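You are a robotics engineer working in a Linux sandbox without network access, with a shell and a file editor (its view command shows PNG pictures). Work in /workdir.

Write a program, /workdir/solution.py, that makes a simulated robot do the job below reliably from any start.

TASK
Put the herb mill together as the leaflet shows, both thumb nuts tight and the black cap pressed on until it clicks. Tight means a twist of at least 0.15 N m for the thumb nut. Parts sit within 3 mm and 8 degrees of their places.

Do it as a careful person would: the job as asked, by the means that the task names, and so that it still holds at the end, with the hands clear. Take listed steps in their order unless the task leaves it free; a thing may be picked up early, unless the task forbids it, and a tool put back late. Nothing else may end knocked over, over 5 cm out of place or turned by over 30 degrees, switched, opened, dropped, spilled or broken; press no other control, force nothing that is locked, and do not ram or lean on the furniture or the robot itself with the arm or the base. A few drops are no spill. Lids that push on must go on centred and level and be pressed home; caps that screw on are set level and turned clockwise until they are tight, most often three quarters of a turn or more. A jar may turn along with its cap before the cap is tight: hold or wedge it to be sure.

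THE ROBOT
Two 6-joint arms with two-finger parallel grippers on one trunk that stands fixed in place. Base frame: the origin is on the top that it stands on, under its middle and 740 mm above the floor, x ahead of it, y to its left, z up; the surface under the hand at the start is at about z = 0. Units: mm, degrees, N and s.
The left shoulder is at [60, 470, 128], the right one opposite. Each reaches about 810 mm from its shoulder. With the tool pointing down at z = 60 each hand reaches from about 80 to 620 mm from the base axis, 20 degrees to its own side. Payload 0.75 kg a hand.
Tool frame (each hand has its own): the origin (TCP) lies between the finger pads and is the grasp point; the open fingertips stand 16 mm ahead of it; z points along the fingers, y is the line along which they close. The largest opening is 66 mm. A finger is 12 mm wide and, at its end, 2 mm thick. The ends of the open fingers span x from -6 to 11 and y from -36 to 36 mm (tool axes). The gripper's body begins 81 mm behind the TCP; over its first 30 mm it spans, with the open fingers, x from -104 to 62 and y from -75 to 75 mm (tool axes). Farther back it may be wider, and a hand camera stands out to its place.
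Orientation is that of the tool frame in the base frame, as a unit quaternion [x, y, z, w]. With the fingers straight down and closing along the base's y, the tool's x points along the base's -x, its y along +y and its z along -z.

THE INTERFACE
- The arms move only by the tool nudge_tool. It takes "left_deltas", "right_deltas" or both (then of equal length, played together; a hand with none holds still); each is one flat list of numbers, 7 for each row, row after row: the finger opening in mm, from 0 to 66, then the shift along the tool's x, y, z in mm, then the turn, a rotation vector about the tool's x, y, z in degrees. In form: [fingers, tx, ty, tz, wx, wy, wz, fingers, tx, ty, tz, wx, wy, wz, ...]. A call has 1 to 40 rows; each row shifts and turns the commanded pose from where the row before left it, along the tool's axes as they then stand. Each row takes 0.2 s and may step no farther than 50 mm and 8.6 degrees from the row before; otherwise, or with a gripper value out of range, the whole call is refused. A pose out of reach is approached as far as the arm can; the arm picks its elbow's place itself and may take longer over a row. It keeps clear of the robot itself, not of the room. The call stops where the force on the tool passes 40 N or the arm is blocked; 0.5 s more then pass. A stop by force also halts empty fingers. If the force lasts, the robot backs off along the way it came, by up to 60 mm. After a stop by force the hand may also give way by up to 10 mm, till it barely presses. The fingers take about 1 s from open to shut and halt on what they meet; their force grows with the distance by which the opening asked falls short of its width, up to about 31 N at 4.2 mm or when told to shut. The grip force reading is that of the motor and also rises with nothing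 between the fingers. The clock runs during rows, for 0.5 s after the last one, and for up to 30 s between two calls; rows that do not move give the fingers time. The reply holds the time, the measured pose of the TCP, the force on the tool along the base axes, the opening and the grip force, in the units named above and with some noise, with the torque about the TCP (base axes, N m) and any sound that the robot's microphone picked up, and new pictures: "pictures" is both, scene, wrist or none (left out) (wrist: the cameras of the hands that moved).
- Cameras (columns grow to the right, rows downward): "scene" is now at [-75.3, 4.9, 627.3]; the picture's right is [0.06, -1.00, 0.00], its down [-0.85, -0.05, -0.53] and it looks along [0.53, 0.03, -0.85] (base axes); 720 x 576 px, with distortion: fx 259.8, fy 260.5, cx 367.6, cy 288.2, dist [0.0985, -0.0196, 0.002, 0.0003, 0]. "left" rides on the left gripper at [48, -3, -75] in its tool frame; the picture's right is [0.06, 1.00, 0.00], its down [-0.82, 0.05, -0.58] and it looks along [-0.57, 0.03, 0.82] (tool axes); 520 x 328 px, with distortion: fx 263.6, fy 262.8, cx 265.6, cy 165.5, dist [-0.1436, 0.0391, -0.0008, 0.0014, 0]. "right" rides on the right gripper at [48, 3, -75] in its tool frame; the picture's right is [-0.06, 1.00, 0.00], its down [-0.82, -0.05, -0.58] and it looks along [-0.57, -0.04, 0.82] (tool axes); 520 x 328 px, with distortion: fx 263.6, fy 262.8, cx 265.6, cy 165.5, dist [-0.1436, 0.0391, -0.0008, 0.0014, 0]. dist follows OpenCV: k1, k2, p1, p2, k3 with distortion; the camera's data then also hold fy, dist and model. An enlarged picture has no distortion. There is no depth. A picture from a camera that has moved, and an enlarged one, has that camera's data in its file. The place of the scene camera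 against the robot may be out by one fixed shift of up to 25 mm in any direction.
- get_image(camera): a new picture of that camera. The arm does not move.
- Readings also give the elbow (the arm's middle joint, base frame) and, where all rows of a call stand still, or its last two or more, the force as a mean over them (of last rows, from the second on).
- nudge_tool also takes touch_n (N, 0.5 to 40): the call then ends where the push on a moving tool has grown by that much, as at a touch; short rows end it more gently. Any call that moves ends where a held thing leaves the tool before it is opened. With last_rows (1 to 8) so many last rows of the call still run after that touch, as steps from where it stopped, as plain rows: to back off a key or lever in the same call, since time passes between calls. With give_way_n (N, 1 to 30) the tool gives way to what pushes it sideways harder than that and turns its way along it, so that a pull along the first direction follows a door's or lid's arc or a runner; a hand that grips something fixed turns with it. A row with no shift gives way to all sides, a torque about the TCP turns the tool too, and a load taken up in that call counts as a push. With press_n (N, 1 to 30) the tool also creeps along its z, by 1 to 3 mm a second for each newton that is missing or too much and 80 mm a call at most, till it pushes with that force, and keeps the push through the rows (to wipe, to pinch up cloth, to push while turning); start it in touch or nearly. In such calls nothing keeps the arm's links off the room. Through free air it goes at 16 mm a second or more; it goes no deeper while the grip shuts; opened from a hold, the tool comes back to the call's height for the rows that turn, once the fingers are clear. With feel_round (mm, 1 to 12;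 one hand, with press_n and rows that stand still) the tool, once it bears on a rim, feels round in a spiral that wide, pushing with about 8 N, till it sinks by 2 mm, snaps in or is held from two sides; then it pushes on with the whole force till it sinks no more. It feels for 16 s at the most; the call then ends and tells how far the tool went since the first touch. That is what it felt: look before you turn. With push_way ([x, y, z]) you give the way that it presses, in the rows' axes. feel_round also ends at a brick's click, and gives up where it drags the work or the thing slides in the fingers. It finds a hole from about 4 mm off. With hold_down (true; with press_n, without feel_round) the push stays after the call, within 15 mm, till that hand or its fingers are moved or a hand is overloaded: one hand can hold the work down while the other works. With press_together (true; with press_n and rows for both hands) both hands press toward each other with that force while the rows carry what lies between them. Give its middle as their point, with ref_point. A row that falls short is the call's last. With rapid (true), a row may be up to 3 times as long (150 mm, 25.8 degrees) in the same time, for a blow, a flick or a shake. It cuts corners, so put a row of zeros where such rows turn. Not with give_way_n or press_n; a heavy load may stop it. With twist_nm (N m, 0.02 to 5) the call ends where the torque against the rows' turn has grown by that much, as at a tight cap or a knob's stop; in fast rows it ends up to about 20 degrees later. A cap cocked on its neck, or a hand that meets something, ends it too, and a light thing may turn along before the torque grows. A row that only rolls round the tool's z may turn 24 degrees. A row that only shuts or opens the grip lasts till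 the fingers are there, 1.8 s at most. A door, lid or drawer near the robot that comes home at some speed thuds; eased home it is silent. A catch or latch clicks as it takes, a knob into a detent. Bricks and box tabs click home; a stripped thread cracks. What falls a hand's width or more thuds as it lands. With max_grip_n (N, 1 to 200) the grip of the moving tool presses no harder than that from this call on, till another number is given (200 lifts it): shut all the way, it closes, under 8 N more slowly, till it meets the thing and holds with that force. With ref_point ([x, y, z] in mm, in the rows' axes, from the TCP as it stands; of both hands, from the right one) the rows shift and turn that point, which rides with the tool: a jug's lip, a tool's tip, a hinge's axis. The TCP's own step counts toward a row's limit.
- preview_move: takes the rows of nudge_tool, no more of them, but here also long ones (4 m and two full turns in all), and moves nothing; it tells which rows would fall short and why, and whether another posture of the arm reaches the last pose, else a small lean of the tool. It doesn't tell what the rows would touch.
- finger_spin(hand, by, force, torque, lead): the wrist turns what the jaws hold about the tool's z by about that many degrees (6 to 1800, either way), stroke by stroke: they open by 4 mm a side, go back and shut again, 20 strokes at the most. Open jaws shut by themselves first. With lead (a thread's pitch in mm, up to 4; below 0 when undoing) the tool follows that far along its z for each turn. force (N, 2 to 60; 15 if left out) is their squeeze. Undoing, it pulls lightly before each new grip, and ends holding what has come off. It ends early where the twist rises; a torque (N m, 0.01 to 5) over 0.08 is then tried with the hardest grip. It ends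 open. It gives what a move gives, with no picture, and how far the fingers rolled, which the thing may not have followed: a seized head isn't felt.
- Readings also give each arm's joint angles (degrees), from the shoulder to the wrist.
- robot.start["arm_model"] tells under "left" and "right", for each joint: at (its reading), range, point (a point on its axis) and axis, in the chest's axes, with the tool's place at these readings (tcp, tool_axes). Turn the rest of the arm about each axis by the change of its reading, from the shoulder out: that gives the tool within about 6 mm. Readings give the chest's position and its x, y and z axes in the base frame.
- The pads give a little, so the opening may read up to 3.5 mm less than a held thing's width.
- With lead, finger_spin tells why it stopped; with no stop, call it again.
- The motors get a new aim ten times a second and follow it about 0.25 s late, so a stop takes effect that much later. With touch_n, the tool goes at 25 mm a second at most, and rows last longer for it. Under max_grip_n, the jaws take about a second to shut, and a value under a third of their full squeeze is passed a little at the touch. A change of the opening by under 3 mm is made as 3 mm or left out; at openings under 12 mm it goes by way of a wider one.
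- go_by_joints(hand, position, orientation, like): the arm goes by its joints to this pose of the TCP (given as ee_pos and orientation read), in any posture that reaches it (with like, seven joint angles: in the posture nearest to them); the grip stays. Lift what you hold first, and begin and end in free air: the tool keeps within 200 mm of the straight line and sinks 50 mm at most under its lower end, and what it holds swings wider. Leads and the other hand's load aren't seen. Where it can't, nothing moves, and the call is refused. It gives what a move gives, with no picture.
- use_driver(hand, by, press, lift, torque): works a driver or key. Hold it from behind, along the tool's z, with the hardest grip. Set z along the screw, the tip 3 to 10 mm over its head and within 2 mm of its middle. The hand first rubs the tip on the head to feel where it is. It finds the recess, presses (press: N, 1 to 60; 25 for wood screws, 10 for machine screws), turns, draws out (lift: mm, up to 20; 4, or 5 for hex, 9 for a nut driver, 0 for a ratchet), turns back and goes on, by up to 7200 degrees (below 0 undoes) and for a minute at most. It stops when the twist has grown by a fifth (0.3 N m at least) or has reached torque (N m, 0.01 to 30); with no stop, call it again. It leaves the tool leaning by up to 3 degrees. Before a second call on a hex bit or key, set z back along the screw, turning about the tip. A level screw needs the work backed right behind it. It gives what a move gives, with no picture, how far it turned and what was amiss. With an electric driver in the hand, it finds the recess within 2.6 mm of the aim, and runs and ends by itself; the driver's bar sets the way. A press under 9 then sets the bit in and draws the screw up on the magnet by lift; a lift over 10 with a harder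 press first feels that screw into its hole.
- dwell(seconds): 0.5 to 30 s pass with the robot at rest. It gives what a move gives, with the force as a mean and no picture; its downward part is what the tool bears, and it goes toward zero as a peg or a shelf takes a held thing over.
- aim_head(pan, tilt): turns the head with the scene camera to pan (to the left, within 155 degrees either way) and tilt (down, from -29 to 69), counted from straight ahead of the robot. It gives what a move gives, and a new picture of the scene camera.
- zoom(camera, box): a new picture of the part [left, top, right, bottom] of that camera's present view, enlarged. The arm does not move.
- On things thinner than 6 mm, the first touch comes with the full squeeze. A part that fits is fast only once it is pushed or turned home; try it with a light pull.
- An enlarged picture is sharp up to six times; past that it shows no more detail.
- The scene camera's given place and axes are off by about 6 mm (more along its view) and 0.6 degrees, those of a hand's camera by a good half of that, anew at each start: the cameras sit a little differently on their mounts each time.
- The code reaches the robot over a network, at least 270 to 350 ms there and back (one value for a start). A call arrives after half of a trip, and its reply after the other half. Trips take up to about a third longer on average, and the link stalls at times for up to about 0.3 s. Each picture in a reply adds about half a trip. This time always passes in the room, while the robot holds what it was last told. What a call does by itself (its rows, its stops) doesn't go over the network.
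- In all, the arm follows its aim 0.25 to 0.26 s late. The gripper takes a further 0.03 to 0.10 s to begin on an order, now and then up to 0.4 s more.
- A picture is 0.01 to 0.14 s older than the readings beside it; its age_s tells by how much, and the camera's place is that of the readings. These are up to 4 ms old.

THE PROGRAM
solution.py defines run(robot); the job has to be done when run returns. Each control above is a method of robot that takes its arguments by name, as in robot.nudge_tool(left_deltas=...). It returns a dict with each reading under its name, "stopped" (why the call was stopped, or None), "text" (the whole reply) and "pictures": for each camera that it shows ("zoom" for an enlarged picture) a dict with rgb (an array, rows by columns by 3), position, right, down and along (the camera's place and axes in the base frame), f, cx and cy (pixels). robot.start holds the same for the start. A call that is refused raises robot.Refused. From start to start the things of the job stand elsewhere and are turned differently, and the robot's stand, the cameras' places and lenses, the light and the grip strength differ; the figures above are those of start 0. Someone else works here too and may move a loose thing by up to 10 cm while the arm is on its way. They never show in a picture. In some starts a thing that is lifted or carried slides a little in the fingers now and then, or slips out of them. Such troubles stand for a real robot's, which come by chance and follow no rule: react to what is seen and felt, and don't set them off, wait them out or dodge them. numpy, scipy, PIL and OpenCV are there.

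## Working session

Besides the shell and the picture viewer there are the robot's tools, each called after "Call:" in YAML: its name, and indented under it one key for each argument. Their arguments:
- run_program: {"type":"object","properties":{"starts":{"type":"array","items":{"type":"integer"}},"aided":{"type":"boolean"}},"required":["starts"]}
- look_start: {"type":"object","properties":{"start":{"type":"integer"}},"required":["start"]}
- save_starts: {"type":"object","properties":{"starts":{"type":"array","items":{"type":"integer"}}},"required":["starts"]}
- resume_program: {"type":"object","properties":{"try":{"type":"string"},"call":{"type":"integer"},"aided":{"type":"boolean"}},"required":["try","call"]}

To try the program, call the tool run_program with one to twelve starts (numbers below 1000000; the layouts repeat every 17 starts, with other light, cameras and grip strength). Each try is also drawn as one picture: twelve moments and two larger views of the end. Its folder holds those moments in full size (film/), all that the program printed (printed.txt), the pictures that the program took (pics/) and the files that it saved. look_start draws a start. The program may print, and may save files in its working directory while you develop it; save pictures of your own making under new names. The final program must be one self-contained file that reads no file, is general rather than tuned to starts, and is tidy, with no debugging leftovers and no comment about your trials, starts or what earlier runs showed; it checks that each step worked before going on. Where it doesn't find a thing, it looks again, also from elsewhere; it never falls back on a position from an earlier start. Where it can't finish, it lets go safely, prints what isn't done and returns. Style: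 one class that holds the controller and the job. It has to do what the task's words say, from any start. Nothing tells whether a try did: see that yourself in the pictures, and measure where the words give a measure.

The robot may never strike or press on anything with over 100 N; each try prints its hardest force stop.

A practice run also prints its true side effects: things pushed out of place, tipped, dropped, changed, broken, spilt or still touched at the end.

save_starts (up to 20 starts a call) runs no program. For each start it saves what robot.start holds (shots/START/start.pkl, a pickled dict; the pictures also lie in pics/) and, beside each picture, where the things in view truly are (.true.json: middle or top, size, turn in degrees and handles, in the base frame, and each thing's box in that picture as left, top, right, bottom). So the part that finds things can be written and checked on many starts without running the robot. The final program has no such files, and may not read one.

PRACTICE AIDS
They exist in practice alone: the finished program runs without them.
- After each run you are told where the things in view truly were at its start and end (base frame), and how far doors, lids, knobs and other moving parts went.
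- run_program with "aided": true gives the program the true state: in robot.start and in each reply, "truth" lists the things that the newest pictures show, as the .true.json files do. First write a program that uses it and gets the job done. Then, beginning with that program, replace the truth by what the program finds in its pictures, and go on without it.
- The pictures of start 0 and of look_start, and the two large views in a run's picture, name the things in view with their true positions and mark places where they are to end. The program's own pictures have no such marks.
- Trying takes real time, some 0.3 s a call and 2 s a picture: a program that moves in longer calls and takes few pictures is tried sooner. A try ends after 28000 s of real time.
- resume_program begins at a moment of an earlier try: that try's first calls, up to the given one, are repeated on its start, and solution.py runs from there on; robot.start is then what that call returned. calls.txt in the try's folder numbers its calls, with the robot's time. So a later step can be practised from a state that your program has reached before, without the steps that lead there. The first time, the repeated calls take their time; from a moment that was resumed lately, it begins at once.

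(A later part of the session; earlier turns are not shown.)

```bash
cd /workdir/dev; cat src/30_vision.py src/40_arm.py
```

```text
# ----------------------------------------------------------------- vision

def new_view(rgb, pose, f, c, dist=None):
    """A picture with its lens; the tone is a log colour that edges are sought in."""
    return Record(rgb=rgb, tone=np.log(cv2.GaussianBlur(rgb.astype(np.float32), (0, 0), 0.9) + 25), pose=pose,
                  size=np.array(rgb.shape[1::-1]), f=np.array(f), c=np.array(c), dist=dist,
                  maps={}, screens=[], depth=None)


def make_view(picture):
    u, _, v = np.linalg.svd(np.array([picture["right"], picture["down"], picture["along"]], float).T)
    return new_view(picture["rgb"], frame(picture["position"], u @ v), [picture["f"], picture.get("fy", picture["f"])],
                    [picture["cx"], picture["cy"]], picture.get("dist"))


def mosaic(tiles, f):
    """Overlapping enlargements from one place as a single view with the focal length f."""
    low = np.min([-tile.c / tile.f for tile in tiles], 0) * f
    size = (np.max([(tile.size - tile.c) / tile.f for tile in tiles], 0) * f - low).astype(int).tolist()
    rgb, weight = np.zeros((size[1], size[0], 3), np.float32), np.zeros(size[::-1], np.float32)
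    for tile in tiles:
        scale = f / tile.f
        warp = np.c_[np.diag(scale), -low - scale * tile.c]
        smooth = cv2.GaussianBlur(tile.rgb.astype(np.float32), (0, 0), 0.35 / scale[0])
        piece = cv2.warpAffine(smooth, warp, size, borderMode=cv2.BORDER_REPLICATE)
        inner = np.minimum.outer(*[np.minimum(np.arange(n), np.arange(n)[::-1]) for n in tile.size[::-1]])
        share = cv2.warpAffine(inner.astype(np.float32) ** 2, warp, size) + 1e-4
        both = (share > 1) & (weight > 1)
        if both.any():
            piece *= np.median(rgb[both] + 1, 0) / np.median(piece[both] + 1, 0)
        weight += share
        rgb += (piece - rgb) * (share / weight)[..., None]
    view = new_view(np.clip(rgb, 0, 255).astype(np.uint8), tiles[0].pose, [f, f], -low)
    view.screens = tiles[0].screens
    return view


def project(view, points):
    """Pixels of points that are given in the camera's frame."""
    flat = points[..., :2] / np.maximum(points[..., 2:], 1)
    if view.dist is not None:
        k1, k2, p1, p2 = view.dist[:4]
        x, y = flat[..., 0], flat[..., 1]
        r = np.minimum(x * x + y * y, 2.5)
        scale = 1 + k1 * r + k2 * r * r
        flat = np.stack([x * scale + 2 * p1 * x * y + p2 * (r + 2 * x * x),
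                         y * scale + p1 * (r + 2 * y * y) + 2 * p2 * x * y], -1)
    return flat * view.f + view.c


def edges_toward(camera, shape, pose):
    """The indices of the edge points that are on the solid's silhouette or on a crease facing the camera."""
    rays = carry(inverse(pose), camera[:3, 3]) - shape.points
    left, right = np.sum(rays * shape.left, 1) > 0, np.sum(rays * shape.right, 1) > 0
    return np.flatnonzero((left != right) | (shape.crease & left))


def unhidden(camera, shape, pose, seen, others=()):
    for other, place in [*others, (shape, pose)]:
        back = inverse(place)
        seen = seen[~hidden(other, carry(back, camera[:3, 3]), carry(back @ pose, shape.points[seen]))]
    return seen


def outline(view, camera, shape, pose, others=()):
    """The indices of the edge points that the picture shows past the other solids."""
    seen = edges_toward(camera, shape, pose)
    points = carry(inverse(camera) @ pose, shape.points[seen])
    pixels = project(view, points)
    inside = (points[:, 2] > 15) & np.all((pixels > 3) & (pixels < view.size - 4), 1)
    return unhidden(camera, shape, pose, seen[inside], others)


def edge_pixels(view, relative, shape, seen):
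    """Pixels of edge points, the edges' normals there and the length that each stands for."""
    pixels = project(view, carry(relative, shape.points[seen]))
    along = project(view, carry(relative, shape.points[seen] + 0.5 * shape.along[seen])) - pixels
    return pixels, unit(along)[:, ::-1] * [-1, 1], 2 * norm(along) * shape.length[seen]


def edge_strength(gradient, grain=0.012):
    return np.clip((gradient - grain) / (4.2 * grain), 0, 1)


def edge_maps(view, slack):
    """For eight directions, how strong an edge lies within the slack of each pixel."""
    if slack not in view.maps:
        gx, gy = (cv2.Sobel(view.tone, cv2.CV_32F, *way) / 8 for way in ((1, 0), (0, 1)))
        xx, xy, yy = (gx * gx).sum(2), (gx * gy).sum(2), (gy * gy).sum(2)
        angle = 0.5 * np.arctan2(2 * xy, xx - yy)
        gradient = np.sqrt(xx + yy)
        grain = max(0.012, float(np.percentile(gradient[::3, ::3], 60)))
        strength = edge_strength(gradient, grain) * np.hypot(xx - yy, 2 * xy) / (xx + yy + 1e-9)
        disc = cv2.getStructuringElement(cv2.MORPH_ELLIPSE, (2 * slack + 1,) * 2)
        maps = [cv2.GaussianBlur(cv2.dilate(strength * np.cos(angle - np.float32(k * np.pi / 8)) ** 8, disc),
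                                 (0, 0), 0.5 + slack / 2) for k in range(8)]
        view.maps[slack] = np.array([maps[k] - 0.35 * maps[(k + 4) % 8] for k in range(8)], np.float16)
    return view.maps[slack]


def sweep(view, camera, shape, pose, shifts, slack, others=(), count=90):
    """How well the edges of a solid fit the picture at each of its shifts."""
    relative = inverse(camera) @ pose
    seen = edges_toward(camera, shape, pose)
    total = np.cumsum(edge_pixels(view, relative, shape, seen)[2])
    seen = seen[np.searchsorted(total, (np.arange(2 * count) * 0.618034 % 1) * total[-1])]
    seen = unhidden(camera, shape, pose, seen, others)[:count]
    if len(seen) < 14:
        return np.zeros(len(shifts))
    normals = edge_pixels(view, relative, shape, seen)[1]
    ways = np.round(np.arctan2(normals[:, 1], normals[:, 0]) * 8 / np.pi).astype(int) % 8
    points = carry(relative, shape.points[seen]).astype(np.float32)
    moves = (shifts @ camera[:3, :3]).astype(np.float32)
    maps, scores, alive = edge_maps(view, slack), np.zeros(len(shifts)), np.arange(len(shifts))
    for stage in (slice(0, 13), slice(13, count)):
        moved = points[stage] + moves[alive, None]
        pixels = np.round(project(view, moved)).astype(int)
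        u, v = (np.clip(pixels[..., k], 0, view.size[k] - 1) for k in (0, 1))
        shown = (u == pixels[..., 0]) & (v == pixels[..., 1])
        if view.depth is not None:
            shown &= moved[..., 2] < view.depth[v, u]
        scores[alive] += np.where(shown, maps[ways[stage], v, u], 0.1).sum(1) / len(seen)
        alive = np.argsort(-scores)[:max(40, len(shifts) // 12)]
    return scores


def grid(reach, step, axes=np.eye(3)[:2]):
    """A square of shifts in the plane of two axes."""
    steps = np.arange(-reach, reach + step / 2, step)
    return (steps[:, None, None] * axes[0] + steps[:, None] * axes[1]).reshape(-1, 3)


def match(view, relative, shape, seen, reach):
    """For each edge point the nearby edge in the picture; and the share that lies right on one."""
    pixels, normals, lengths = edge_pixels(view, relative, shape, seen)
    steps = np.arange(-np.ceil(2 * reach) - 2, np.ceil(2 * reach) + 3)
    profile = 0
    for aside in (-1.5, 0, 1.5):
        at = (pixels + aside * normals[:, ::-1] * [1, -1])[:, None] + steps[:, None] * normals[:, None]
        profile = profile + cv2.remap(view.tone, at.astype(np.float32), None, cv2.INTER_LINEAR,
                                      borderMode=cv2.BORDER_REPLICATE) / 3
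    gradient = norm(profile[:, 2:] - profile[:, :-2]) / 2
    before, here, after = gradient[:, :-2], gradient[:, 1:-1], gradient[:, 2:]
    offsets = steps[2:-2] + np.clip((before - after) / np.minimum(2 * (before - 2 * here + after), -1e-9), -0.5, 0.5)
    strength = edge_strength(here) * (here > before) * (here >= after)
    likely = strength * np.exp(-0.5 * (offsets / reach) ** 2)
    best = (np.arange(len(seen)), likely.argmax(1))
    weights = np.minimum(lengths, 6) / 6
    support = np.max(strength * (np.abs(offsets) < 1.5), 1)
    return Record(pixels=pixels + normals * offsets[best][:, None], normals=normals, weights=likely[best] * weights,
                  quality=np.sum(weights * support) / max(weights.sum(), 1e-9))


def fit(scene, spread, reaches=(8, 6, 4, 3, 2, 1.5, 1.5)):
    """Fit parameters, expected within the spread of zero, to the edges in the pictures.

    scene(parameters) lists (view, camera, shape, pose, solids in the way).
    """
    spread = np.array(spread, float)
    x, hessian = np.zeros(len(spread)), np.diag(spread ** -2)

    def misses(values):
        return np.concatenate([
            np.sum((project(view, carry(inverse(camera) @ pose, shape.points[points])) - m.pixels) * m.normals, 1)
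            for (view, camera, shape, pose, _), points, m in zip(scene(values), seen, found) if m])

    for stage, reach in enumerate(reaches):
        items = scene(x)
        if stage % 3 == 0:
            seen = [outline(*item) for item in items]
        found = [match(view, inverse(camera) @ pose, shape, points, reach) if len(points) > 3 else None
                 for (view, camera, shape, pose, _), points in zip(items, seen)]
        if not any(found):
            break
        miss, trust = misses(x), np.concatenate([m.weights for m in found if m])
        slopes = np.stack([(misses(x + 0.01 * way) - miss) / 0.01 for way in np.eye(len(x))], 1)
        step = np.zeros(len(x))
        for _ in range(4):
            weights = trust / (1 + ((miss + slopes @ step) / (0.4 * reach)) ** 2) / 4
            hessian = slopes.T @ (slopes * weights[:, None]) + np.diag(spread ** -2)
            step = -np.linalg.solve(hessian, slopes.T @ (weights * miss) + x / spread ** 2)
        x = x + step
    return Record(x=x, quality=[m.quality if m else 0.0 for m in found], covariance=np.linalg.inv(hessian))


def resect(view, camera, shape, reach, others=(), spread=(20, 4)):
    """Find a camera's pose from a solid at the origin, which may appear off by reach (mm)."""
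    middle = shape.points.mean(0)
    way = unit(middle - camera[:3, 3])
    pixel = norm(middle - camera[:3, 3]) / view.f[0]
    best = (-1, camera)
    if reach > 8 * pixel:
        shifts = grid(reach, 3 * pixel, unit(np.cross(way, camera[:3, :2].T)))
        for roll, nearer in product((-5, 0, 5) if reach > 20 else (0,), (-15, 0, 15) if reach > 20 else (0,)):
            trial = shifted(camera, np.r_[way * nearer, way * roll])
            scores = sweep(view, trial, shape, HOME, shifts, 3, others, 150)
            best = max(best, (scores.max(), frame(-shifts[scores.argmax()]) @ trial), key=lambda b: b[0])
    result = fit(lambda x: [(view, shifted(best[1], x), shape, HOME, others)], np.repeat(spread, 3),
                 (10, 8, 6, 5, 4, 3, 2, 1.5, 1.5))
    return Record(pose=shifted(best[1], result.x), quality=result.quality[0], covariance=result.covariance)



def cover(view, points, spacing):
    """Note in the view's depth map that the points, this far apart on a surface, hide what is behind them."""
    points = carry(inverse(view.pose), points)
    points = points[np.argsort(-points[:, 2])[:np.sum(points[:, 2] > 15)]]
    depth = np.full(view.size[::-1], np.inf, np.float32)
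    for pixel, z in zip(np.clip(project(view, points), -1e4, 1e4).round().astype(int).tolist(), points[:, 2].tolist()):
        cv2.circle(depth, pixel, int(0.7 * spacing * view.f[0] / z) + 2, z - 6, -1)
    view.depth = depth if view.depth is None else np.minimum(view.depth, depth)


def refine(view, kind, pose, others, spread=(6, 6, 0.6, 0.3, 0.3, 6), reaches=(7, 5, 4, 3, 2, 1.5), pivot=None):
    """Fit the pose of a thing, and tell how well and with what share of its edges it shows.

    The spread is that of shifts along and turns about the axes of the pivot.
    """
    shape = SHAPES[kind]
    if pivot is None:
        pivot, spread = frame(pose[:3, 3]), np.r_[spread[:5], spread[5] if period(kind, pose) else 0.01]
    relative = inverse(pivot) @ pose
    result = fit(lambda x: [(view, view.pose, shape, pivot @ shifted(HOME, x) @ relative, others)], spread, reaches)
    pose = pivot @ shifted(HOME, result.x) @ relative
    whole = unhidden(view.pose, shape, pose, edges_toward(view.pose, shape, pose))
    share = shape.length[outline(view, view.pose, shape, pose, others)].sum() / shape.length[whole].sum()
    return Record(kind=kind, pose=pose, quality=result.quality[0], share=share, covariance=result.covariance)


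def candidates(view, kind, low, high, poses, count):
    """The places between two corners on the table at which the part fits the view best."""
    cell = norm(view.pose[:3, 3] - np.r_[(low + high) / 2, 0]) / 4.5
    counts = np.ceil((high - low) / cell).astype(int)
    half = (high - low) / counts / 2
    step = 2.6 * 4.5 * cell / view.f[0]
    shifts = grid(half.max(), step)
    shifts = shifts[np.all(np.abs(shifts[:, :2]) < half + step / 2, 1)]
    found = []
    for index, stance in product(np.ndindex(*counts), poses):
        pose = frame(np.r_[low + (2 * np.array(index) + 1) * half, 0]) @ stance
        scores = sweep(view, view.pose, SHAPES[kind], pose, shifts, 2)
        for _ in range(3):
            best = shifts[scores.argmax()]
            found.append((scores.max(), frame(best) @ pose))
            scores[norm(shifts - best) < 15] = -1
    kept = []
    for _, pose in sorted(found, key=lambda entry: -entry[0]):
        if len(kept) < count and sum(norm(pose[:3, 3] - other[:3, 3]) < 15 for other in kept) < min(len(poses), 2):
            kept.append(pose)
    return kept


def polish(view, kind, pose, reach, turns=0.0, others=(), plane=None):
    """The pose, slid and turned in a plane (the table's, if none is given), that fits the view best."""
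    if plane is None:
        plane, turns = frame(pose[:3, 3]), turns * bool(period(kind, pose))
    distance = norm(view.pose[:3, 3] - plane[:3, 3])
    if view.f[0] > 2.2 * distance:
        view = mosaic([view], 1.7 * distance)
    step = 1.5 * distance / view.f[0]
    angle = max(np.degrees(1.5 * step / norm(carry(inverse(plane) @ pose, CLOUDS[kind])[:, :2]).max()), 2)
    shifts, best = grid(reach, step, plane[:3, :2].T), (-1, pose)
    for k in range(-round(turns / angle), round(turns / angle) + 1):
        trial = plane @ upright([0, 0, 0], k * angle) @ inverse(plane) @ pose
        scores = sweep(view, view.pose, SHAPES[kind], trial, shifts, 1, others, 150)
        best = max(best, (scores.max(), frame(shifts[scores.argmax()]) @ trial), key=lambda entry: entry[0])
    return Record(score=best[0], pose=best[1])

# --------------------------------------------------------------- the arms

SIDES = {"left": 1, "right": -1}
SHOULDER = np.array([60.0, 470.0, 128.0])
UPPER_ARM, FOREARM, HAND = np.array([59.55, 300.0]), 300.0, 199.7
LINKS = np.array([(0, 0, 0), (59.55, 0, 300), (200, 0, 0), (100, 0, 0), (104.7, 0, 0), (95, 0, 0)])
FLANGE = np.array([[0.0, 0, 1], [0, 1, 0], [-1, 0, 0]])
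JOINT_LOW = np.array([-62, -90, 22, -100, 15, -168])
JOINT_HIGH = np.array([76, 64, 170, 100, 116, 168])
STIFFNESS = np.array([43, 265, 227, 78, 37, 10.4])      # N m per radian


def chain(side, q):
    """The tool's pose in the base frame, with each joint's place and axis."""
    sign = SIDES[side]
    axes, place, points, ways = np.eye(3), SHOULDER * [1, sign, 1], [], []
    for way, angle, link in zip(([0, 0, -sign], [0, 1, 0], [0, 1, 0], [-sign, 0, 0], [0, 1, 0], [-sign, 0, 0]),
                                q - [0, 0, 90, 0, 0, 0], LINKS):
        points.append(place)
        ways.append(axes @ way)
        axes = axes @ turn(np.multiply(way, angle))
        place = place + axes @ link
    return Record(pose=frame(place, axes @ FLANGE), points=np.array(points), axes=np.array(ways))


def joints_for(side, pose):
    """The joint angles that give a pose in the base frame, or that come nearest to it."""
    sign = SIDES[side]
    wrist = pose[:3, 3] - HAND * pose[:3, 2] - SHOULDER * [1, sign, 1]
    out, span, upper = norm(wrist[:2]), norm(wrist), norm(UPPER_ARM)
    rise = np.arctan2(wrist[2], out) + np.arccos(np.clip(
        (upper ** 2 + span ** 2 - FOREARM ** 2) / (2 * upper * span), -1, 1))
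    shoulder = heading(UPPER_ARM) - np.degrees(rise)
    pitch = -heading([out - upper * np.cos(rise), wrist[2] - upper * np.sin(rise)])
    rest = (turn(UP * heading(wrist)) @ turn([0, pitch, 0])).T @ pose[:3, :3] @ FLANGE.T
    return np.array([-sign * heading(wrist), shoulder, pitch - shoulder + 90,
                     -sign * heading([-rest[2, 0], rest[1, 0]]), np.degrees(np.arccos(np.clip(rest[0, 0], -1, 1))),
                     -sign * heading([rest[0, 2], rest[0, 1]])])


def within_limits(q):
    return bool(np.all((q > JOINT_LOW) & (q < JOINT_HIGH)))


def strain(q):
    """How awkward a posture is: it grows as joints near their limits."""
    room = np.minimum(q - JOINT_LOW, JOINT_HIGH - q)
    return float(np.sum([3, 1, 5, 1, 3, 2] * np.exp(-room / [3, 8, 14, 25, 9, 9])))


def jacobian(side, q, point=(0, 0, 0)):
    """How a point of the tool shifts (mm) and turns (degrees) for a degree of each joint."""
    arm = chain(side, q)
    return np.r_[np.radians(np.cross(arm.axes, carry(arm.pose, point) - arm.points)).T, arm.axes.T]


def gravity(side, q):
    """The torque (N m) that the arm's weight puts on each joint."""
    arm = chain(side, q)
    p = arm.points
    centres = [0.25 * p[1] + 0.75 * p[2], (p[2] + p[3]) / 2, (p[3] + p[4]) / 2, (p[4] + p[5]) / 2,
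               carry(arm.pose, [-8, 0, -95])]
    torque = np.zeros(6)
    for link, (mass, centre) in enumerate(zip((0.8, 0.32, 0.41, 0.12, 0.75), centres), 2):
        torque[:link] += mass * 9.81e-3 * np.sum(arm.axes * np.cross(UP, centre - p), 1)[:link]
    return torque


def trunk_cloud():
    """Points on the camera mast and on the feet of the arms."""
    mast = lathe([(48, 0), (48, 60), (40, 60), (40, 620)], sides=16)
    feet = [lathe([(112, 0), (112, 15), (75, 15), (75, 150), (0, 170)], SHOULDER[:2] * [1, sign], 24)
            for sign in (1, -1)]
    return surface(solid([mast, *feet], 1000), 12)


TRUNK = trunk_cloud()


# ---------------------------------------------------------------- the job
```

```bash
cd /workdir/dev; cat src/50_controller.py src/60_finding.py
```

```text
PARKED = np.array([20.0, -20.0, 70.0, 0.0, 100.0, 0.0])
SIDE_LIMIT = 590.0      # no part of an arm goes farther than this to the side of the base


class Trouble(Exception):
    """A step did not go as it should."""


class MillAssembler:
    """Controls both arms and their cameras, and assembles the mill with them."""

    def __init__(self, robot):
        self.robot = robot
        self.state = robot.start
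        self.base = HOME            # the robot's base
        self.head_error = HOME      # takes the head camera's read pose to its true one
        self.things = {}            # name: Record(kind, pose) of all that stands on the table or the mill
        self.fitted = []            # the names of the parts that are in their places
        self.snapped = False        # whether the microphone has picked up a click
        self.arms = [self.new_arm(side) for side in SIDES]

    # ---------------------------------------------------------- readings

    def new_arm(self, side):
        read = self.read_pose(side)
        return Record(
            side=side, q=joints_for(side, read), aim=read, adrift=True, opening=66.0, held=None,
            mount=inverse(read) @ make_view(self.state["pictures"][side]).pose,
            errors=np.zeros(15), sightings=[], finger_fit=None, local=HOME,
            friction=np.array([[0, -0.2, -0.2, -0.7, -1.0, 0], np.zeros(6), [0.25, 0.45, 0.45, 0.15, 0.15, 0.25]]).T,
            doubt=np.tile(np.diag([0.1, 0.3, 0.12]) ** 2, (6, 1, 1)))

    def read_pose(self, side):
        return frame(self.state[side + "_ee_pos"], Rotation.from_quat(self.state[side + "_orientation"]).as_matrix())

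    def call(self, control, **arguments):
        reply = getattr(self.robot, control)(**arguments)
        self.snapped |= bool(re.search(r"heard:.*(snap|click)", reply["text"]))
        if "left_ee_pos" in reply:
            self.state = reply
            for arm in self.arms:
                arm.q = joints_for(arm.side, self.read_pose(arm.side))
        return reply

    def width(self, arm):
        return self.state[arm.side + "_gripper_width"]

    def tool(self, arm, q=None, errors=None):
        """Where the tool truly is at the given or the present joint readings."""
        errors = arm.errors if errors is None else errors
        reading = chain(arm.side, (arm.q if q is None else q) + errors[3:9]).pose
        return arm.local @ frame(errors[:3]) @ self.base @ reading

    def joints(self, arm, pose):
        """The joint readings at which the tool truly has the pose."""
        return joints_for(arm.side, inverse(arm.local @ frame(arm.errors[:3]) @ self.base) @ pose) - arm.errors[3:9]

    def camera_mount(self, arm, errors=None):
        return shifted(arm.mount, (arm.errors if errors is None else errors)[9:])

    def other(self, arm):
        return self.arms[arm is self.arms[0]]

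    # ------------------------------------------------------------ moving

    def lag_terms(self, arm, q, ways):
        """What each joint's lag behind its aim depends on: its load, a constant, and its way of turning."""
        load = gravity(arm.side, q)
        return np.c_[load, np.ones(6), ways * [1, 0.3 + 0.14 * abs(load[1]), 1, 1, 1, 1]]

    def lag(self, arm, q, ways):
        return np.sum(self.lag_terms(arm, q, ways) * arm.friction, 1)

    def learn_lag(self, arm, before, ways, runs):
        """Update each joint's sag and friction from where it came to rest."""
        terms = self.lag_terms(arm, arm.q, ways)
        surprise = joints_for(arm.side, arm.aim) - arm.q - self.lag(arm, arm.q, ways)
        for j in np.flatnonzero(ways):
            moved = runs[j] > 0.6 or (arm.q[j] - before[j]) * ways[j] > 0.08
            if moved or surprise[j] * ways[j] > 0:
                doubt = arm.doubt[j] + np.diag([0, 0.05 + min(runs[j], 20) * 0.01, 0.02]) ** 2
                gain = doubt @ terms[j] / (terms[j] @ doubt @ terms[j] + 0.1 ** 2)
                arm.friction[j] += gain * (surprise[j] + (0 if moved else 0.05 * ways[j]))
                arm.doubt[j] = doubt - np.outer(gain, terms[j] @ doubt)

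    def play(self, arm, aims, still=1, **options):
        """Send the arm through the aims (joint angles). Returns why it stopped, if it did."""
        rows = []
        for aim in aims:
            pose = chain(arm.side, aim).pose
            step, arm.aim = inverse(arm.aim) @ pose, pose
            shift, swing = step[:3, 3], rotvec(step)
            count = int(max(norm(shift) / 45, norm(swing) / 8.2)) + 1
            rows += [[arm.opening, *(shift @ turn(swing * k / count) / count), *(swing / count)] for k in range(count)]
        rows += [[arm.opening, 0, 0, 0, 0, 0, 0]] * still
        for first in range(0, len(rows), 40):
            stopped = self.nudge(arm, np.ravel(rows[first:first + 40]), **options)
            if stopped:
                return stopped
        return None

    def nudge(self, arm, rows, **options):
        """Play rows of the robot's own kind. Returns why it stopped, if it did."""
        reply = self.call("nudge_tool", **{arm.side + "_deltas": rows.tolist()}, **options)
        stopped = reply["stopped"] or ("out of reach" if "out of reach" in reply["text"] else None)
        if stopped:
            arm.aim, arm.adrift = self.read_pose(arm.side), True
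            arm.doubt[:, 1, 1] += 1.0
            if "left the tool" in stopped and arm.held:
                name, arm.held = arm.held.name, None
                raise Trouble(f"the {name} slipped out of the fingers")
        return stopped

    def follow(self, arm, path, push=None, free=True, still=1):
        """Follow a path of joint readings, aiming ahead of each joint by its sag and friction.

        push is a downward force to be exerted at the end; free means that nothing is touched.
        """
        before, last, ways, runs, aims = arm.q, arm.q, np.zeros(6), np.zeros(6), []
        for q in path:
            moving = np.abs(q - last) > 0.04
            new_ways = np.where(moving, np.sign(q - last), ways)
            runs = runs * (new_ways == ways) + np.abs(q - last) * moving
            ways, last = new_ways, np.where(moving, q, last)
            aims.append(q + self.lag(arm, q, ways))
        if len(path) > 1:
            first = path[min(2, len(path) - 1)] - before
            aims.insert(0, before + self.lag(arm, before, 0.7 * np.sign(first) * (np.abs(first) > 0.1)))
        if push is not None:
            aims.append(aims[-1] + self.give(arm, UP * -push))
        stopped = self.play(arm, aims, still)
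        if stopped:
            raise Trouble(f"the {arm.side} arm was stopped: {stopped}")
        if free and push is None:
            self.learn_lag(arm, before, ways, runs)

    def give(self, arm, force):
        """How far each joint's aim must lie ahead for the fingertips to exert the force."""
        torque = jacobian(arm.side, arm.q, UP * 12)[:3].T @ np.degrees(force) / 1000
        return np.degrees(torque / STIFFNESS)

    def line(self, arm, start, end, step=8.0):
        """The joint readings along a straight line between two poses of the tool."""
        change = difference(end, start)
        count = int(max(norm(change[:3]) / step, norm(change[3:]) / 5)) + 1
        return [self.joints(arm, shifted(start, change * k / count)) for k in range(1, count + 1)]

    def slide(self, arm, pose, step=8.0, **options):
        self.follow(arm, self.line(arm, self.tool(arm), pose, step), **options)

    def settle(self, arm, pose, point=(0, 0, 0), within=0.3, height=1.5):
        """Bring a point of the tool to where the pose has it; the last bit is done with three joints."""
        for _ in range(7):
            miss = carry(pose, point) - carry(self.tool(arm), point)
            swing = norm(difference(pose, self.tool(arm))[3:])
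            if norm(miss[:2]) < within and abs(miss[2]) < height and swing < 1.5:
                break
            if norm(miss[:2]) > 2.5 or abs(miss[2]) > 5 or swing > 1.5:
                self.follow(arm, [self.joints(arm, pose)])
            else:
                self.follow(arm, [arm.q + self.fine_step(arm, miss, point, abs(miss[2]) > 0.6 * height)])

    def fine_step(self, arm, shift, point, with_shoulder=True):
        """A small shift of a point of the tool, made by the wrist and, for the height, the shoulder."""
        used = [1, 3, 4] if with_shoulder else [3, 4]
        slopes = (self.base[:3, :3] @ jacobian(arm.side, arm.q + arm.errors[3:9], point)[:3])[:len(used), used]
        step = np.zeros(6)
        step[used] = np.linalg.solve(slopes.T @ slopes + 0.05 * np.eye(len(used)), slopes.T @ shift[:len(used)])
        return step

    def set_fingers(self, arm, opening, **options):
        arm.opening = float(opening)
        self.play(arm, [], still=2, **options)

    def take_up_aim(self, arm):
        """Give the arm an absolute aim, so that the steps that follow start from a known one."""
        aim = arm.q + self.lag(arm, arm.q, np.zeros(6))
        pose = chain(arm.side, aim).pose
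        try:
            self.call("go_by_joints", hand=arm.side, position=pose[:3, 3].tolist(),
                      orientation=Rotation.from_matrix(pose[:3, :3]).as_quat().tolist(),
                      like=np.insert(aim, 2, 0).tolist())
            arm.aim, arm.adrift = pose, False
        except self.robot.Refused:
            arm.adrift = True

    # ---------------------------------------------------- keeping clear

    def surroundings(self, without=()):
        """Points on all that the hands must keep clear of."""
        clouds = [carry(thing.pose, CLOUDS[thing.kind]) for name, thing in self.things.items() if name not in without]
        cloud = np.concatenate(clouds + [carry(self.base, TRUNK)]).astype(np.float32)
        return Record(cloud=cloud, tree=cKDTree(cloud))

    def clearance(self, arm, q, room, opening=None):
        """The least distance from the arm at these readings to its surroundings and the table.

        With an opening given, the hand counts as empty and open so wide; else it counts as it is.
        """
        if not within_limits(q):
            return -99.0
        pose, links = self.tool(arm, q), chain(arm.side, q + arm.errors[3:9])
        hull = hand_hull(round(max(self.width(arm), arm.opening) if opening is None else opening))
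        corners = carry(pose, hull.corners)
        forearm = links.points[2] + np.linspace(0, 1, 6)[:, None] * (links.points[4] - links.points[2])
        gaps = [hull_gap(hull, pose, room.cloud), norm(forearm[:, :2]).min() - 85, corners[:, 2].min(),
                SIDE_LIMIT - np.abs(carry(inverse(self.base), corners)[:, 1]).max(),
                SIDE_LIMIT - 65 - np.abs(forearm[:, 1]).max()]
        if arm.held and opening is None:
            gaps.append(self.load_gap(arm.held.kind, pose @ arm.held.pose, room))
        return min(gaps)

    @staticmethod
    def load_gap(kind, pose, room, table=True):
        points = carry(pose, CLOUDS[kind][::max(1, len(CLOUDS[kind]) // 250)])
        return min(room.tree.query(points, distance_upper_bound=30)[0].min(), points[:, 2].min() if table else 30, 30)

    def swing(self, arm, start, end, step):
        """Evenly spaced readings between two postures, about the step (mm) apart at the tool."""
        reach = norm(jacobian(arm.side, (start + end) / 2)[:3] @ (end - start))
        count = int(max(reach / step, norm((end - start)[[0, 3, 4, 5]]) / (0.25 * step))) + 1
        return [start + (end - start) * k / count for k in range(1, count + 1)]

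    def route(self, arm, goal, margin):
        """The shortest clear way to a posture, over raised or drawn-in postures at its two ends."""
        room = self.surroundings()
        ends = [Record(q=q, at=self.tool(arm, q)[:3, 3], gap=self.clearance(arm, q, room)) for q in (arm.q, goal)]
        checked = {}

        def clear(a, b, wanted):
            key = (a.tobytes(), b.tobytes(), wanted)
            if key not in checked:
                checked[key] = all(self.clearance(arm, q, room) > min(
                    wanted, *[end.gap - 1.5 + 0.12 * norm(self.tool(arm, q)[:3, 3] - end.at) for end in ends])
                    for q in self.swing(arm, a, b, 14)[::-1])
            return checked[key]

        def stops(q):
            lifted = [self.joints(arm, raised(self.tool(arm, q), h)) for h in (30, 60, 100, 140, 190)]
            drawn = [p + share * (np.r_[p[0], PARKED[1:5], p[5]] - p)
                     for p in (q, lifted[1]) for share in (0.25, 0.5, 1)]
            return [q] + [p for p in lifted + drawn + [PARKED] if within_limits(p)]

        ways = sorted(([arm.q, a, b, goal] for a, b in product(stops(arm.q), stops(goal))),
                      key=lambda way: norm(np.diff(way, axis=0) * [1, 1, 1, 0.4, 0.4, 0.3]).sum())
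        for wanted, (start, a, b, end) in product((margin, margin / 2, 2), ways):
            if clear(start, a, wanted) and clear(b, end, wanted) and clear(a, b, wanted):
                return [(p, q) for p, q in ((start, a), (a, b), (b, end)) if p is not q]
        raise Trouble(f"no clear way for the {arm.side} arm")

    def travel(self, arm, goal, margin=18.0):
        """Go to a pose of the tool, or a posture, round whatever is in the way."""
        arm.local = HOME
        goal = self.joints(arm, goal) if goal.ndim == 2 else goal
        if np.abs(goal - arm.q).max() < 0.5:
            return
        if arm.adrift and self.clearance(arm, arm.q, self.surroundings()) > 15:
            self.take_up_aim(arm)
        path = []
        for start, end in self.route(arm, goal, margin):
            path += self.swing(arm, start, end, 20 if arm.held else 28)
            path.append(path[-1])
        self.follow(arm, path, still=0)

    def park(self, arm):
        if np.abs(arm.q - PARKED).max() > 4:
            self.travel(arm, PARKED.copy())

    # ----------------------------------------------------------- looking

    def look(self, arm, points=None, margin=8.0):
        """A picture from a hand's camera (the head's if arm is None), enlarged round the points."""
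        if points is None:
            return self.shoot(arm)
        lens = self.lenses[arm.side if arm else "scene"]
        points = carry(inverse(self.tool(arm) @ self.camera_mount(arm) if arm else self.head_error @ lens.pose), points)
        pixels = np.clip(project(lens, points), 0, lens.size)
        pad = margin * lens.f[0] / max(points[:, 2].mean(), 40)
        return self.shoot(arm, pixels.min(0) - pad, pixels.max(0) + pad)

    def shoot(self, arm, low=None, high=None):
        camera = arm.side if arm else "scene"
        if low is None:
            picture = self.call("get_image", camera=camera)["pictures"][camera]
        else:
            whole = self.lenses[camera].size
            size = whole * np.clip(np.max((high - low) / whole), 1 / 6, 1)
            corner = np.clip((low + high - size) / 2, 0, whole - size)
            picture = self.call("zoom", camera=camera, box=np.r_[corner, corner + size].tolist())["pictures"]["zoom"]
        view = make_view(picture)
        if arm:
            view.pose = self.tool(arm) @ self.camera_mount(arm)
            view.screens = [(finger_solid(self.width(arm)), self.tool(arm))]
        else:
            view.pose = self.head_error @ view.pose
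        return view

    def panorama(self, arm, points, columns, rows):
        """Overlapping enlargements that together show the points."""
        lens = self.lenses[arm.side if arm else "scene"]
        camera = self.tool(arm) @ self.camera_mount(arm) if arm else self.head_error @ lens.pose
        pixels = np.clip(project(lens, carry(inverse(camera), points)), 0, lens.size)
        low, step = pixels.min(0), np.ptp(pixels, axis=0) / [columns, rows]
        return [self.shoot(arm, low + step * (np.array(index) - 0.04), low + step * (np.array(index) + 1.04))
                for index in np.ndindex(columns, rows)]

    def in_the_way(self, view, place, without=()):
        """The solids that may hide something at the place from this view."""
        eye, found = view.pose[:3, 3], list(view.screens)
        for name, thing in self.things.items():
            cloud = CLOUDS[thing.kind]
            middle = carry(thing.pose, cloud.mean(0))
            share = np.clip((middle - eye) @ (place - eye) / norm(place - eye) ** 2, 0, 1)
            if name not in without and norm(eye + share * (place - eye) - middle) < norm(np.ptp(cloud, axis=0)) / 2 + 60:
                found.append((SHAPES[thing.kind], thing.pose))
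        return found

    def vantages(self, arm, point, distance, leans=(0, 20, 40), margin=15.0):
        """Clear postures from which the hand's camera sees the point at this distance, above the fingers."""
        room = self.surroundings()
        ahead = arm.mount[:3, 3] * [1, 0, 1] + distance * np.array([-0.33, 0, 0.94])
        outward = heading(point - carry(self.base, SHOULDER * [1, SIDES[arm.side], 1]))
        for aside, lean in product((0, 30, -30, 60, -60, 100, -100, 140, -140), leans):
            axes = pointing(outward + aside, lean)
            q = self.joints(arm, frame(point - axes @ ahead, axes))
            if self.clearance(arm, q, room) > margin:
                yield q

    # ------------------------------------------------------- calibration

    def find_mill(self):
        """Find the mill with the head's camera, and make it the origin."""
        self.call("aim_head", pan=0, tilt=60)
        for arm in self.arms:
            self.take_up_aim(arm)
            self.follow(arm, self.swing(arm, arm.q, PARKED, 28))
        view = self.look(None)
        self.lenses = {name: make_view(picture) for name, picture in self.robot.start["pictures"].items()}
        self.lenses["scene"] = view
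        shifts, trials = grid(60, 3), []
        for x, y, yaw in product((200, 320, 440), (-120, 0, 120), (-12, 0, 12)):
            scores = sweep(view, view.pose, SHAPES["mill"], upright([x, y, 0], yaw), shifts, 1, count=150)
            trials.append((scores.max(), upright([x, y, 0] + shifts[scores.argmax()], yaw)))
        for _, pose in sorted(trials, key=lambda trial: -trial[0])[:4]:
            close = self.look(None, carry(pose, CLOUDS["mill"]), 25)
            found = resect(close, inverse(pose) @ close.pose, SHAPES["mill"], 25)
            if found.quality > 0.45:
                self.head_error = found.pose @ inverse(close.pose)
                mill = inverse(self.head_error)
                self.base = inverse(upright(mill[:3, 3] * [1, 1, 0], heading(mill[:3, 0])))
                self.things["mill"] = Record(kind="mill", pose=HOME)
                return
        raise Trouble("the mill was not found")

    def calibrate(self, arm):
        """Learn the errors of the arm's readings from views of its fingers and of the mill."""
        postures = list(self.vantages(arm, UP * 65, 235, (0, 15, 30, 45), 25))
        postures = [q for q in postures if self.tool(arm, q)[2, 3] > 165 and abs(q[5]) < 100]
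        done = [min(postures, key=lambda q: norm(q[3:] - [0, 70, 0]))]
        self.travel(arm, done[0], 25)
        self.measure_mount(arm)
        while len(arm.sightings) < 6 and len(done) < 11:
            first = len(arm.sightings) < 2
            self.sight_mill(arm, self.look(arm, CLOUDS["mill"], 45 if first else 15), 55 if first else 15)
            if len(arm.sightings) < 6:
                done.append(max(postures, key=lambda q: min(norm(q - p) for p in done)))
                self.travel(arm, done[-1], 25)
        if len(arm.sightings) < 4:
            raise Trouble(f"the {arm.side} hand's camera does not see the mill well enough")

    def measure_mount(self, arm):
        """Find how the camera sits on the hand from the fingers at two openings."""
        shots = []
        for opening in (20, 66):
            self.set_fingers(arm, opening)
            shape = finger_solid(self.width(arm))
            shots.append((self.look(arm, carry(self.tool(arm), finger_solid(66).points), 10), shape))
        trials = [np.r_[shift + [0, 0, depth], 0, 0, 0] for shift in grid(6, 1.5) for depth in (-8, -4, 0, 4, 8)]
        shifts = -np.array(trials)[:, :3]
        scores = sum(sweep(view, arm.mount, shape, HOME, shifts, 4) for view, shape in shots)
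        start = trials[scores.argmax()]
        result = fit(lambda x: [(view, shifted(arm.mount, start + x), shape, HOME, ()) for view, shape in shots],
                     [4, 4, 4, 0.4, 0.4, 1], (10, 8, 6, 5, 4, 3, 2, 1.5))
        arm.errors[9:] = start + result.x
        arm.finger_fit = (start + result.x, result.covariance + np.diag([0.4, 0.2, 0.4, 0.1, 0.1, 0.1]) ** 2)
        return result

    def sight_mill(self, arm, view, reach):
        """Locate the camera from the mill in the view, and refit the arm's errors to all such sightings."""
        others = view.screens + [(SHAPES[t.kind], t.pose) for name, t in self.things.items()
                                 if name != "mill" and norm(t.pose[:2, 3]) < 70]
        found = resect(view, view.pose, SHAPES["mill"], reach, others)
        if found.quality > 0.45:
            noise = found.covariance + np.diag([0.4, 0.4, 0.4, 0.1, 0.1, 0.1]) ** 2
            arm.sightings.append((arm.q, found.pose, np.linalg.cholesky(np.linalg.inv(noise)).T))
            self.refit(arm)
        return found

    def refit(self, arm):
        arm.local = HOME
        mount, noise = arm.finger_fit
        trust = np.linalg.cholesky(np.linalg.inv(noise)).T

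        def misses(errors):
            seen = [weight @ difference(pose, self.tool(arm, q, errors) @ self.camera_mount(arm, errors))
                    for q, pose, weight in arm.sightings]
            seen = [miss / (1 + (norm(miss) / 8) ** 2) ** 0.25 for miss in seen]
            return np.concatenate([*seen, errors[:9] / [15, 15, 2, 1.5, 1, 1, 2, 2, 2], trust @ (errors[9:] - mount)])

        arm.errors = least_squares(misses, arm.errors, max_nfev=20).x

    # ------------------------------------------------------ finding parts

    def survey(self):
        """Find the leaflet and the loose parts with the head's camera."""
        for arm in self.arms:
            self.park(arm)
        if "leaflet" not in self.things:
            self.find_leaflet()
        corners = [(x, y * side, z) for x, y in ((-50, 340), (170, 520), (640, 520)) for side in (1, -1) for z in (0, 70)]
        tiles = self.panorama(None, carry(self.base, corners), 3, 2)
        fine = mosaic(tiles, 1000)
        for name in self.loose():
            if not self.recognise(fine, name, 4):
                del self.things[name]
        self.search(mosaic(tiles, 450), fine, self.base[:2, 3] + [-40, -520], self.base[:2, 3] + [620, 520])

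    def find_leaflet(self):
        close = self.look(None, block(100, 380, -330, 380, 0, 270).reshape(-1, 3), 0)
        stances = [upright([0, 0, 0], yaw) for yaw in range(-24, 25, 4)]
        found = max((refine(close, "leaflet", pose, [], (15, 15, 1, 0.2, 0.2, 5), (14, 10, 7, 5, 3, 2)) for pose in
                     candidates(mosaic([close], 200), "leaflet", np.array([170, -180]), np.array([400, 220]), stances, 6)),
                    key=lambda trial: trial.quality)
        if found.quality < 0.6:
            raise Trouble("the leaflet's stand was not found, so the hands cannot keep clear of it")
        self.things["leaflet"] = found

    def loose(self):
        return [name for name in self.things if name in KIND and name not in self.fitted]

    def missing(self):
        held = [arm.held.name for arm in self.arms if arm.held]
        return [name for name in KIND if name not in self.things and name not in held]

    def recognise(self, view, name, reach):
        """Whether a thing shows at about its known place; the place is updated."""
        thing = self.things[name]
        others = self.in_the_way(view, thing.pose[:3, 3], [name])
        found = refine(view, thing.kind, polish(view, thing.kind, thing.pose, reach, 3, others).pose, others,
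                       reaches=(3, 2, 2, 1.5))
        if found.share > 0.4 and found.quality > LIKENESS[thing.kind] - 0.05:
            thing.pose = found.pose
        return found.share < 0.4 or found.quality > LIKENESS[thing.kind] - 0.05

    def search(self, coarse, fine, low, high):
        """Look for all that is missing on the table between two corners, in two scales of one picture."""
        cover(coarse, carry(self.base, TRUNK[TRUNK[:, 2] < 170]), 12)
        for shape, pose in fine.screens:
            cover(coarse, carry(pose, surface(shape, 2)), 2)
        for thing in self.things.values():
            cover(coarse, carry(thing.pose, CLOUDS[thing.kind]), SPACING[thing.kind])
        for name in self.missing():
            kind, room, rough = KIND[name], self.surroundings(), []
            stances = [upright([0, 0, 0], yaw) for yaw in range(0, PERIOD.get(kind, 1), 12)]
            for pose in candidates(coarse, kind, low, high, stances, 16):
                pose = self.grounded(pose, fine.pose[:3, 3])
                rough.append(polish(fine, kind, pose, 6, 8, self.in_the_way(fine, pose[:3, 3])))
            found = [refine(fine, kind, trial.pose, self.in_the_way(fine, trial.pose[:3, 3]), reaches=(3, 2, 2, 1.5))
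                     for trial in sorted(rough, key=lambda trial: -trial.score)[:5]]
            found = [trial for trial in found if trial.share > 0.45 and trial.quality > LIKENESS[kind]
                     and np.mean(room.tree.query(carry(trial.pose, CLOUDS[kind]))[0] < 3) < 0.12]
            if found:
                self.things[name] = max(found, key=lambda trial: trial.quality + 0.2 * trial.share)
                cover(coarse, carry(self.things[name].pose, CLOUDS[kind]), SPACING[kind])

    @staticmethod
    def grounded(pose, eye):
        """The pose, moved toward the eye up onto the mill's foot if it stands there."""
        higher = frame((eye - pose[:3, 3]) * FLOOR / eye[2]) @ pose
        return higher if -78 < higher[0, 3] < 56 and abs(higher[1, 3]) < 56 else pose

    def search_by_hand(self, arm, point, reach):
        """Look for all that is missing round a point of the table, with a hand's camera."""
        def blind(q):
            eye = (self.tool(arm, q) @ arm.mount)[:3, 3]
            spots = point + grid(reach, reach / 4) + UP * 8
            return np.mean(hidden(SHAPES["mill"], eye, spots) | hidden(SHAPES["leaflet"], *(
                carry(inverse(self.things["leaflet"].pose), p) for p in (eye, spots)))) + 0.03 * strain(q)

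        postures = [q for q in self.vantages(arm, point, 300, (-30, -15, 0, 15, 30), 25) if self.tool(arm, q)[2, 3] > 150]
        if postures:
            self.set_fingers(arm, 66)
            self.travel(arm, min(postures, key=blind))
            view = self.look(arm, point + grid(reach, reach), 15)
            self.search(mosaic([view], 190), view, point[:2] - reach, point[:2] + reach)

    def find_all(self):
        """Look for the missing parts: behind the mill first, then all over the table."""
        spots = [(100, 50), (100, -50), (0, 110), (0, -110)] + [
            self.base[:2, 3] + (x, y) for x in (380, 220, 530, 60) for y in (100, -100, 280, -280, 440, -440)]
        for spot in spots:
            if not self.missing():
                return
            arm = self.arms[int(spot[1] < 0)]
            self.park(self.other(arm))
            self.search_by_hand(arm, np.r_[spot, 0], 100)
```

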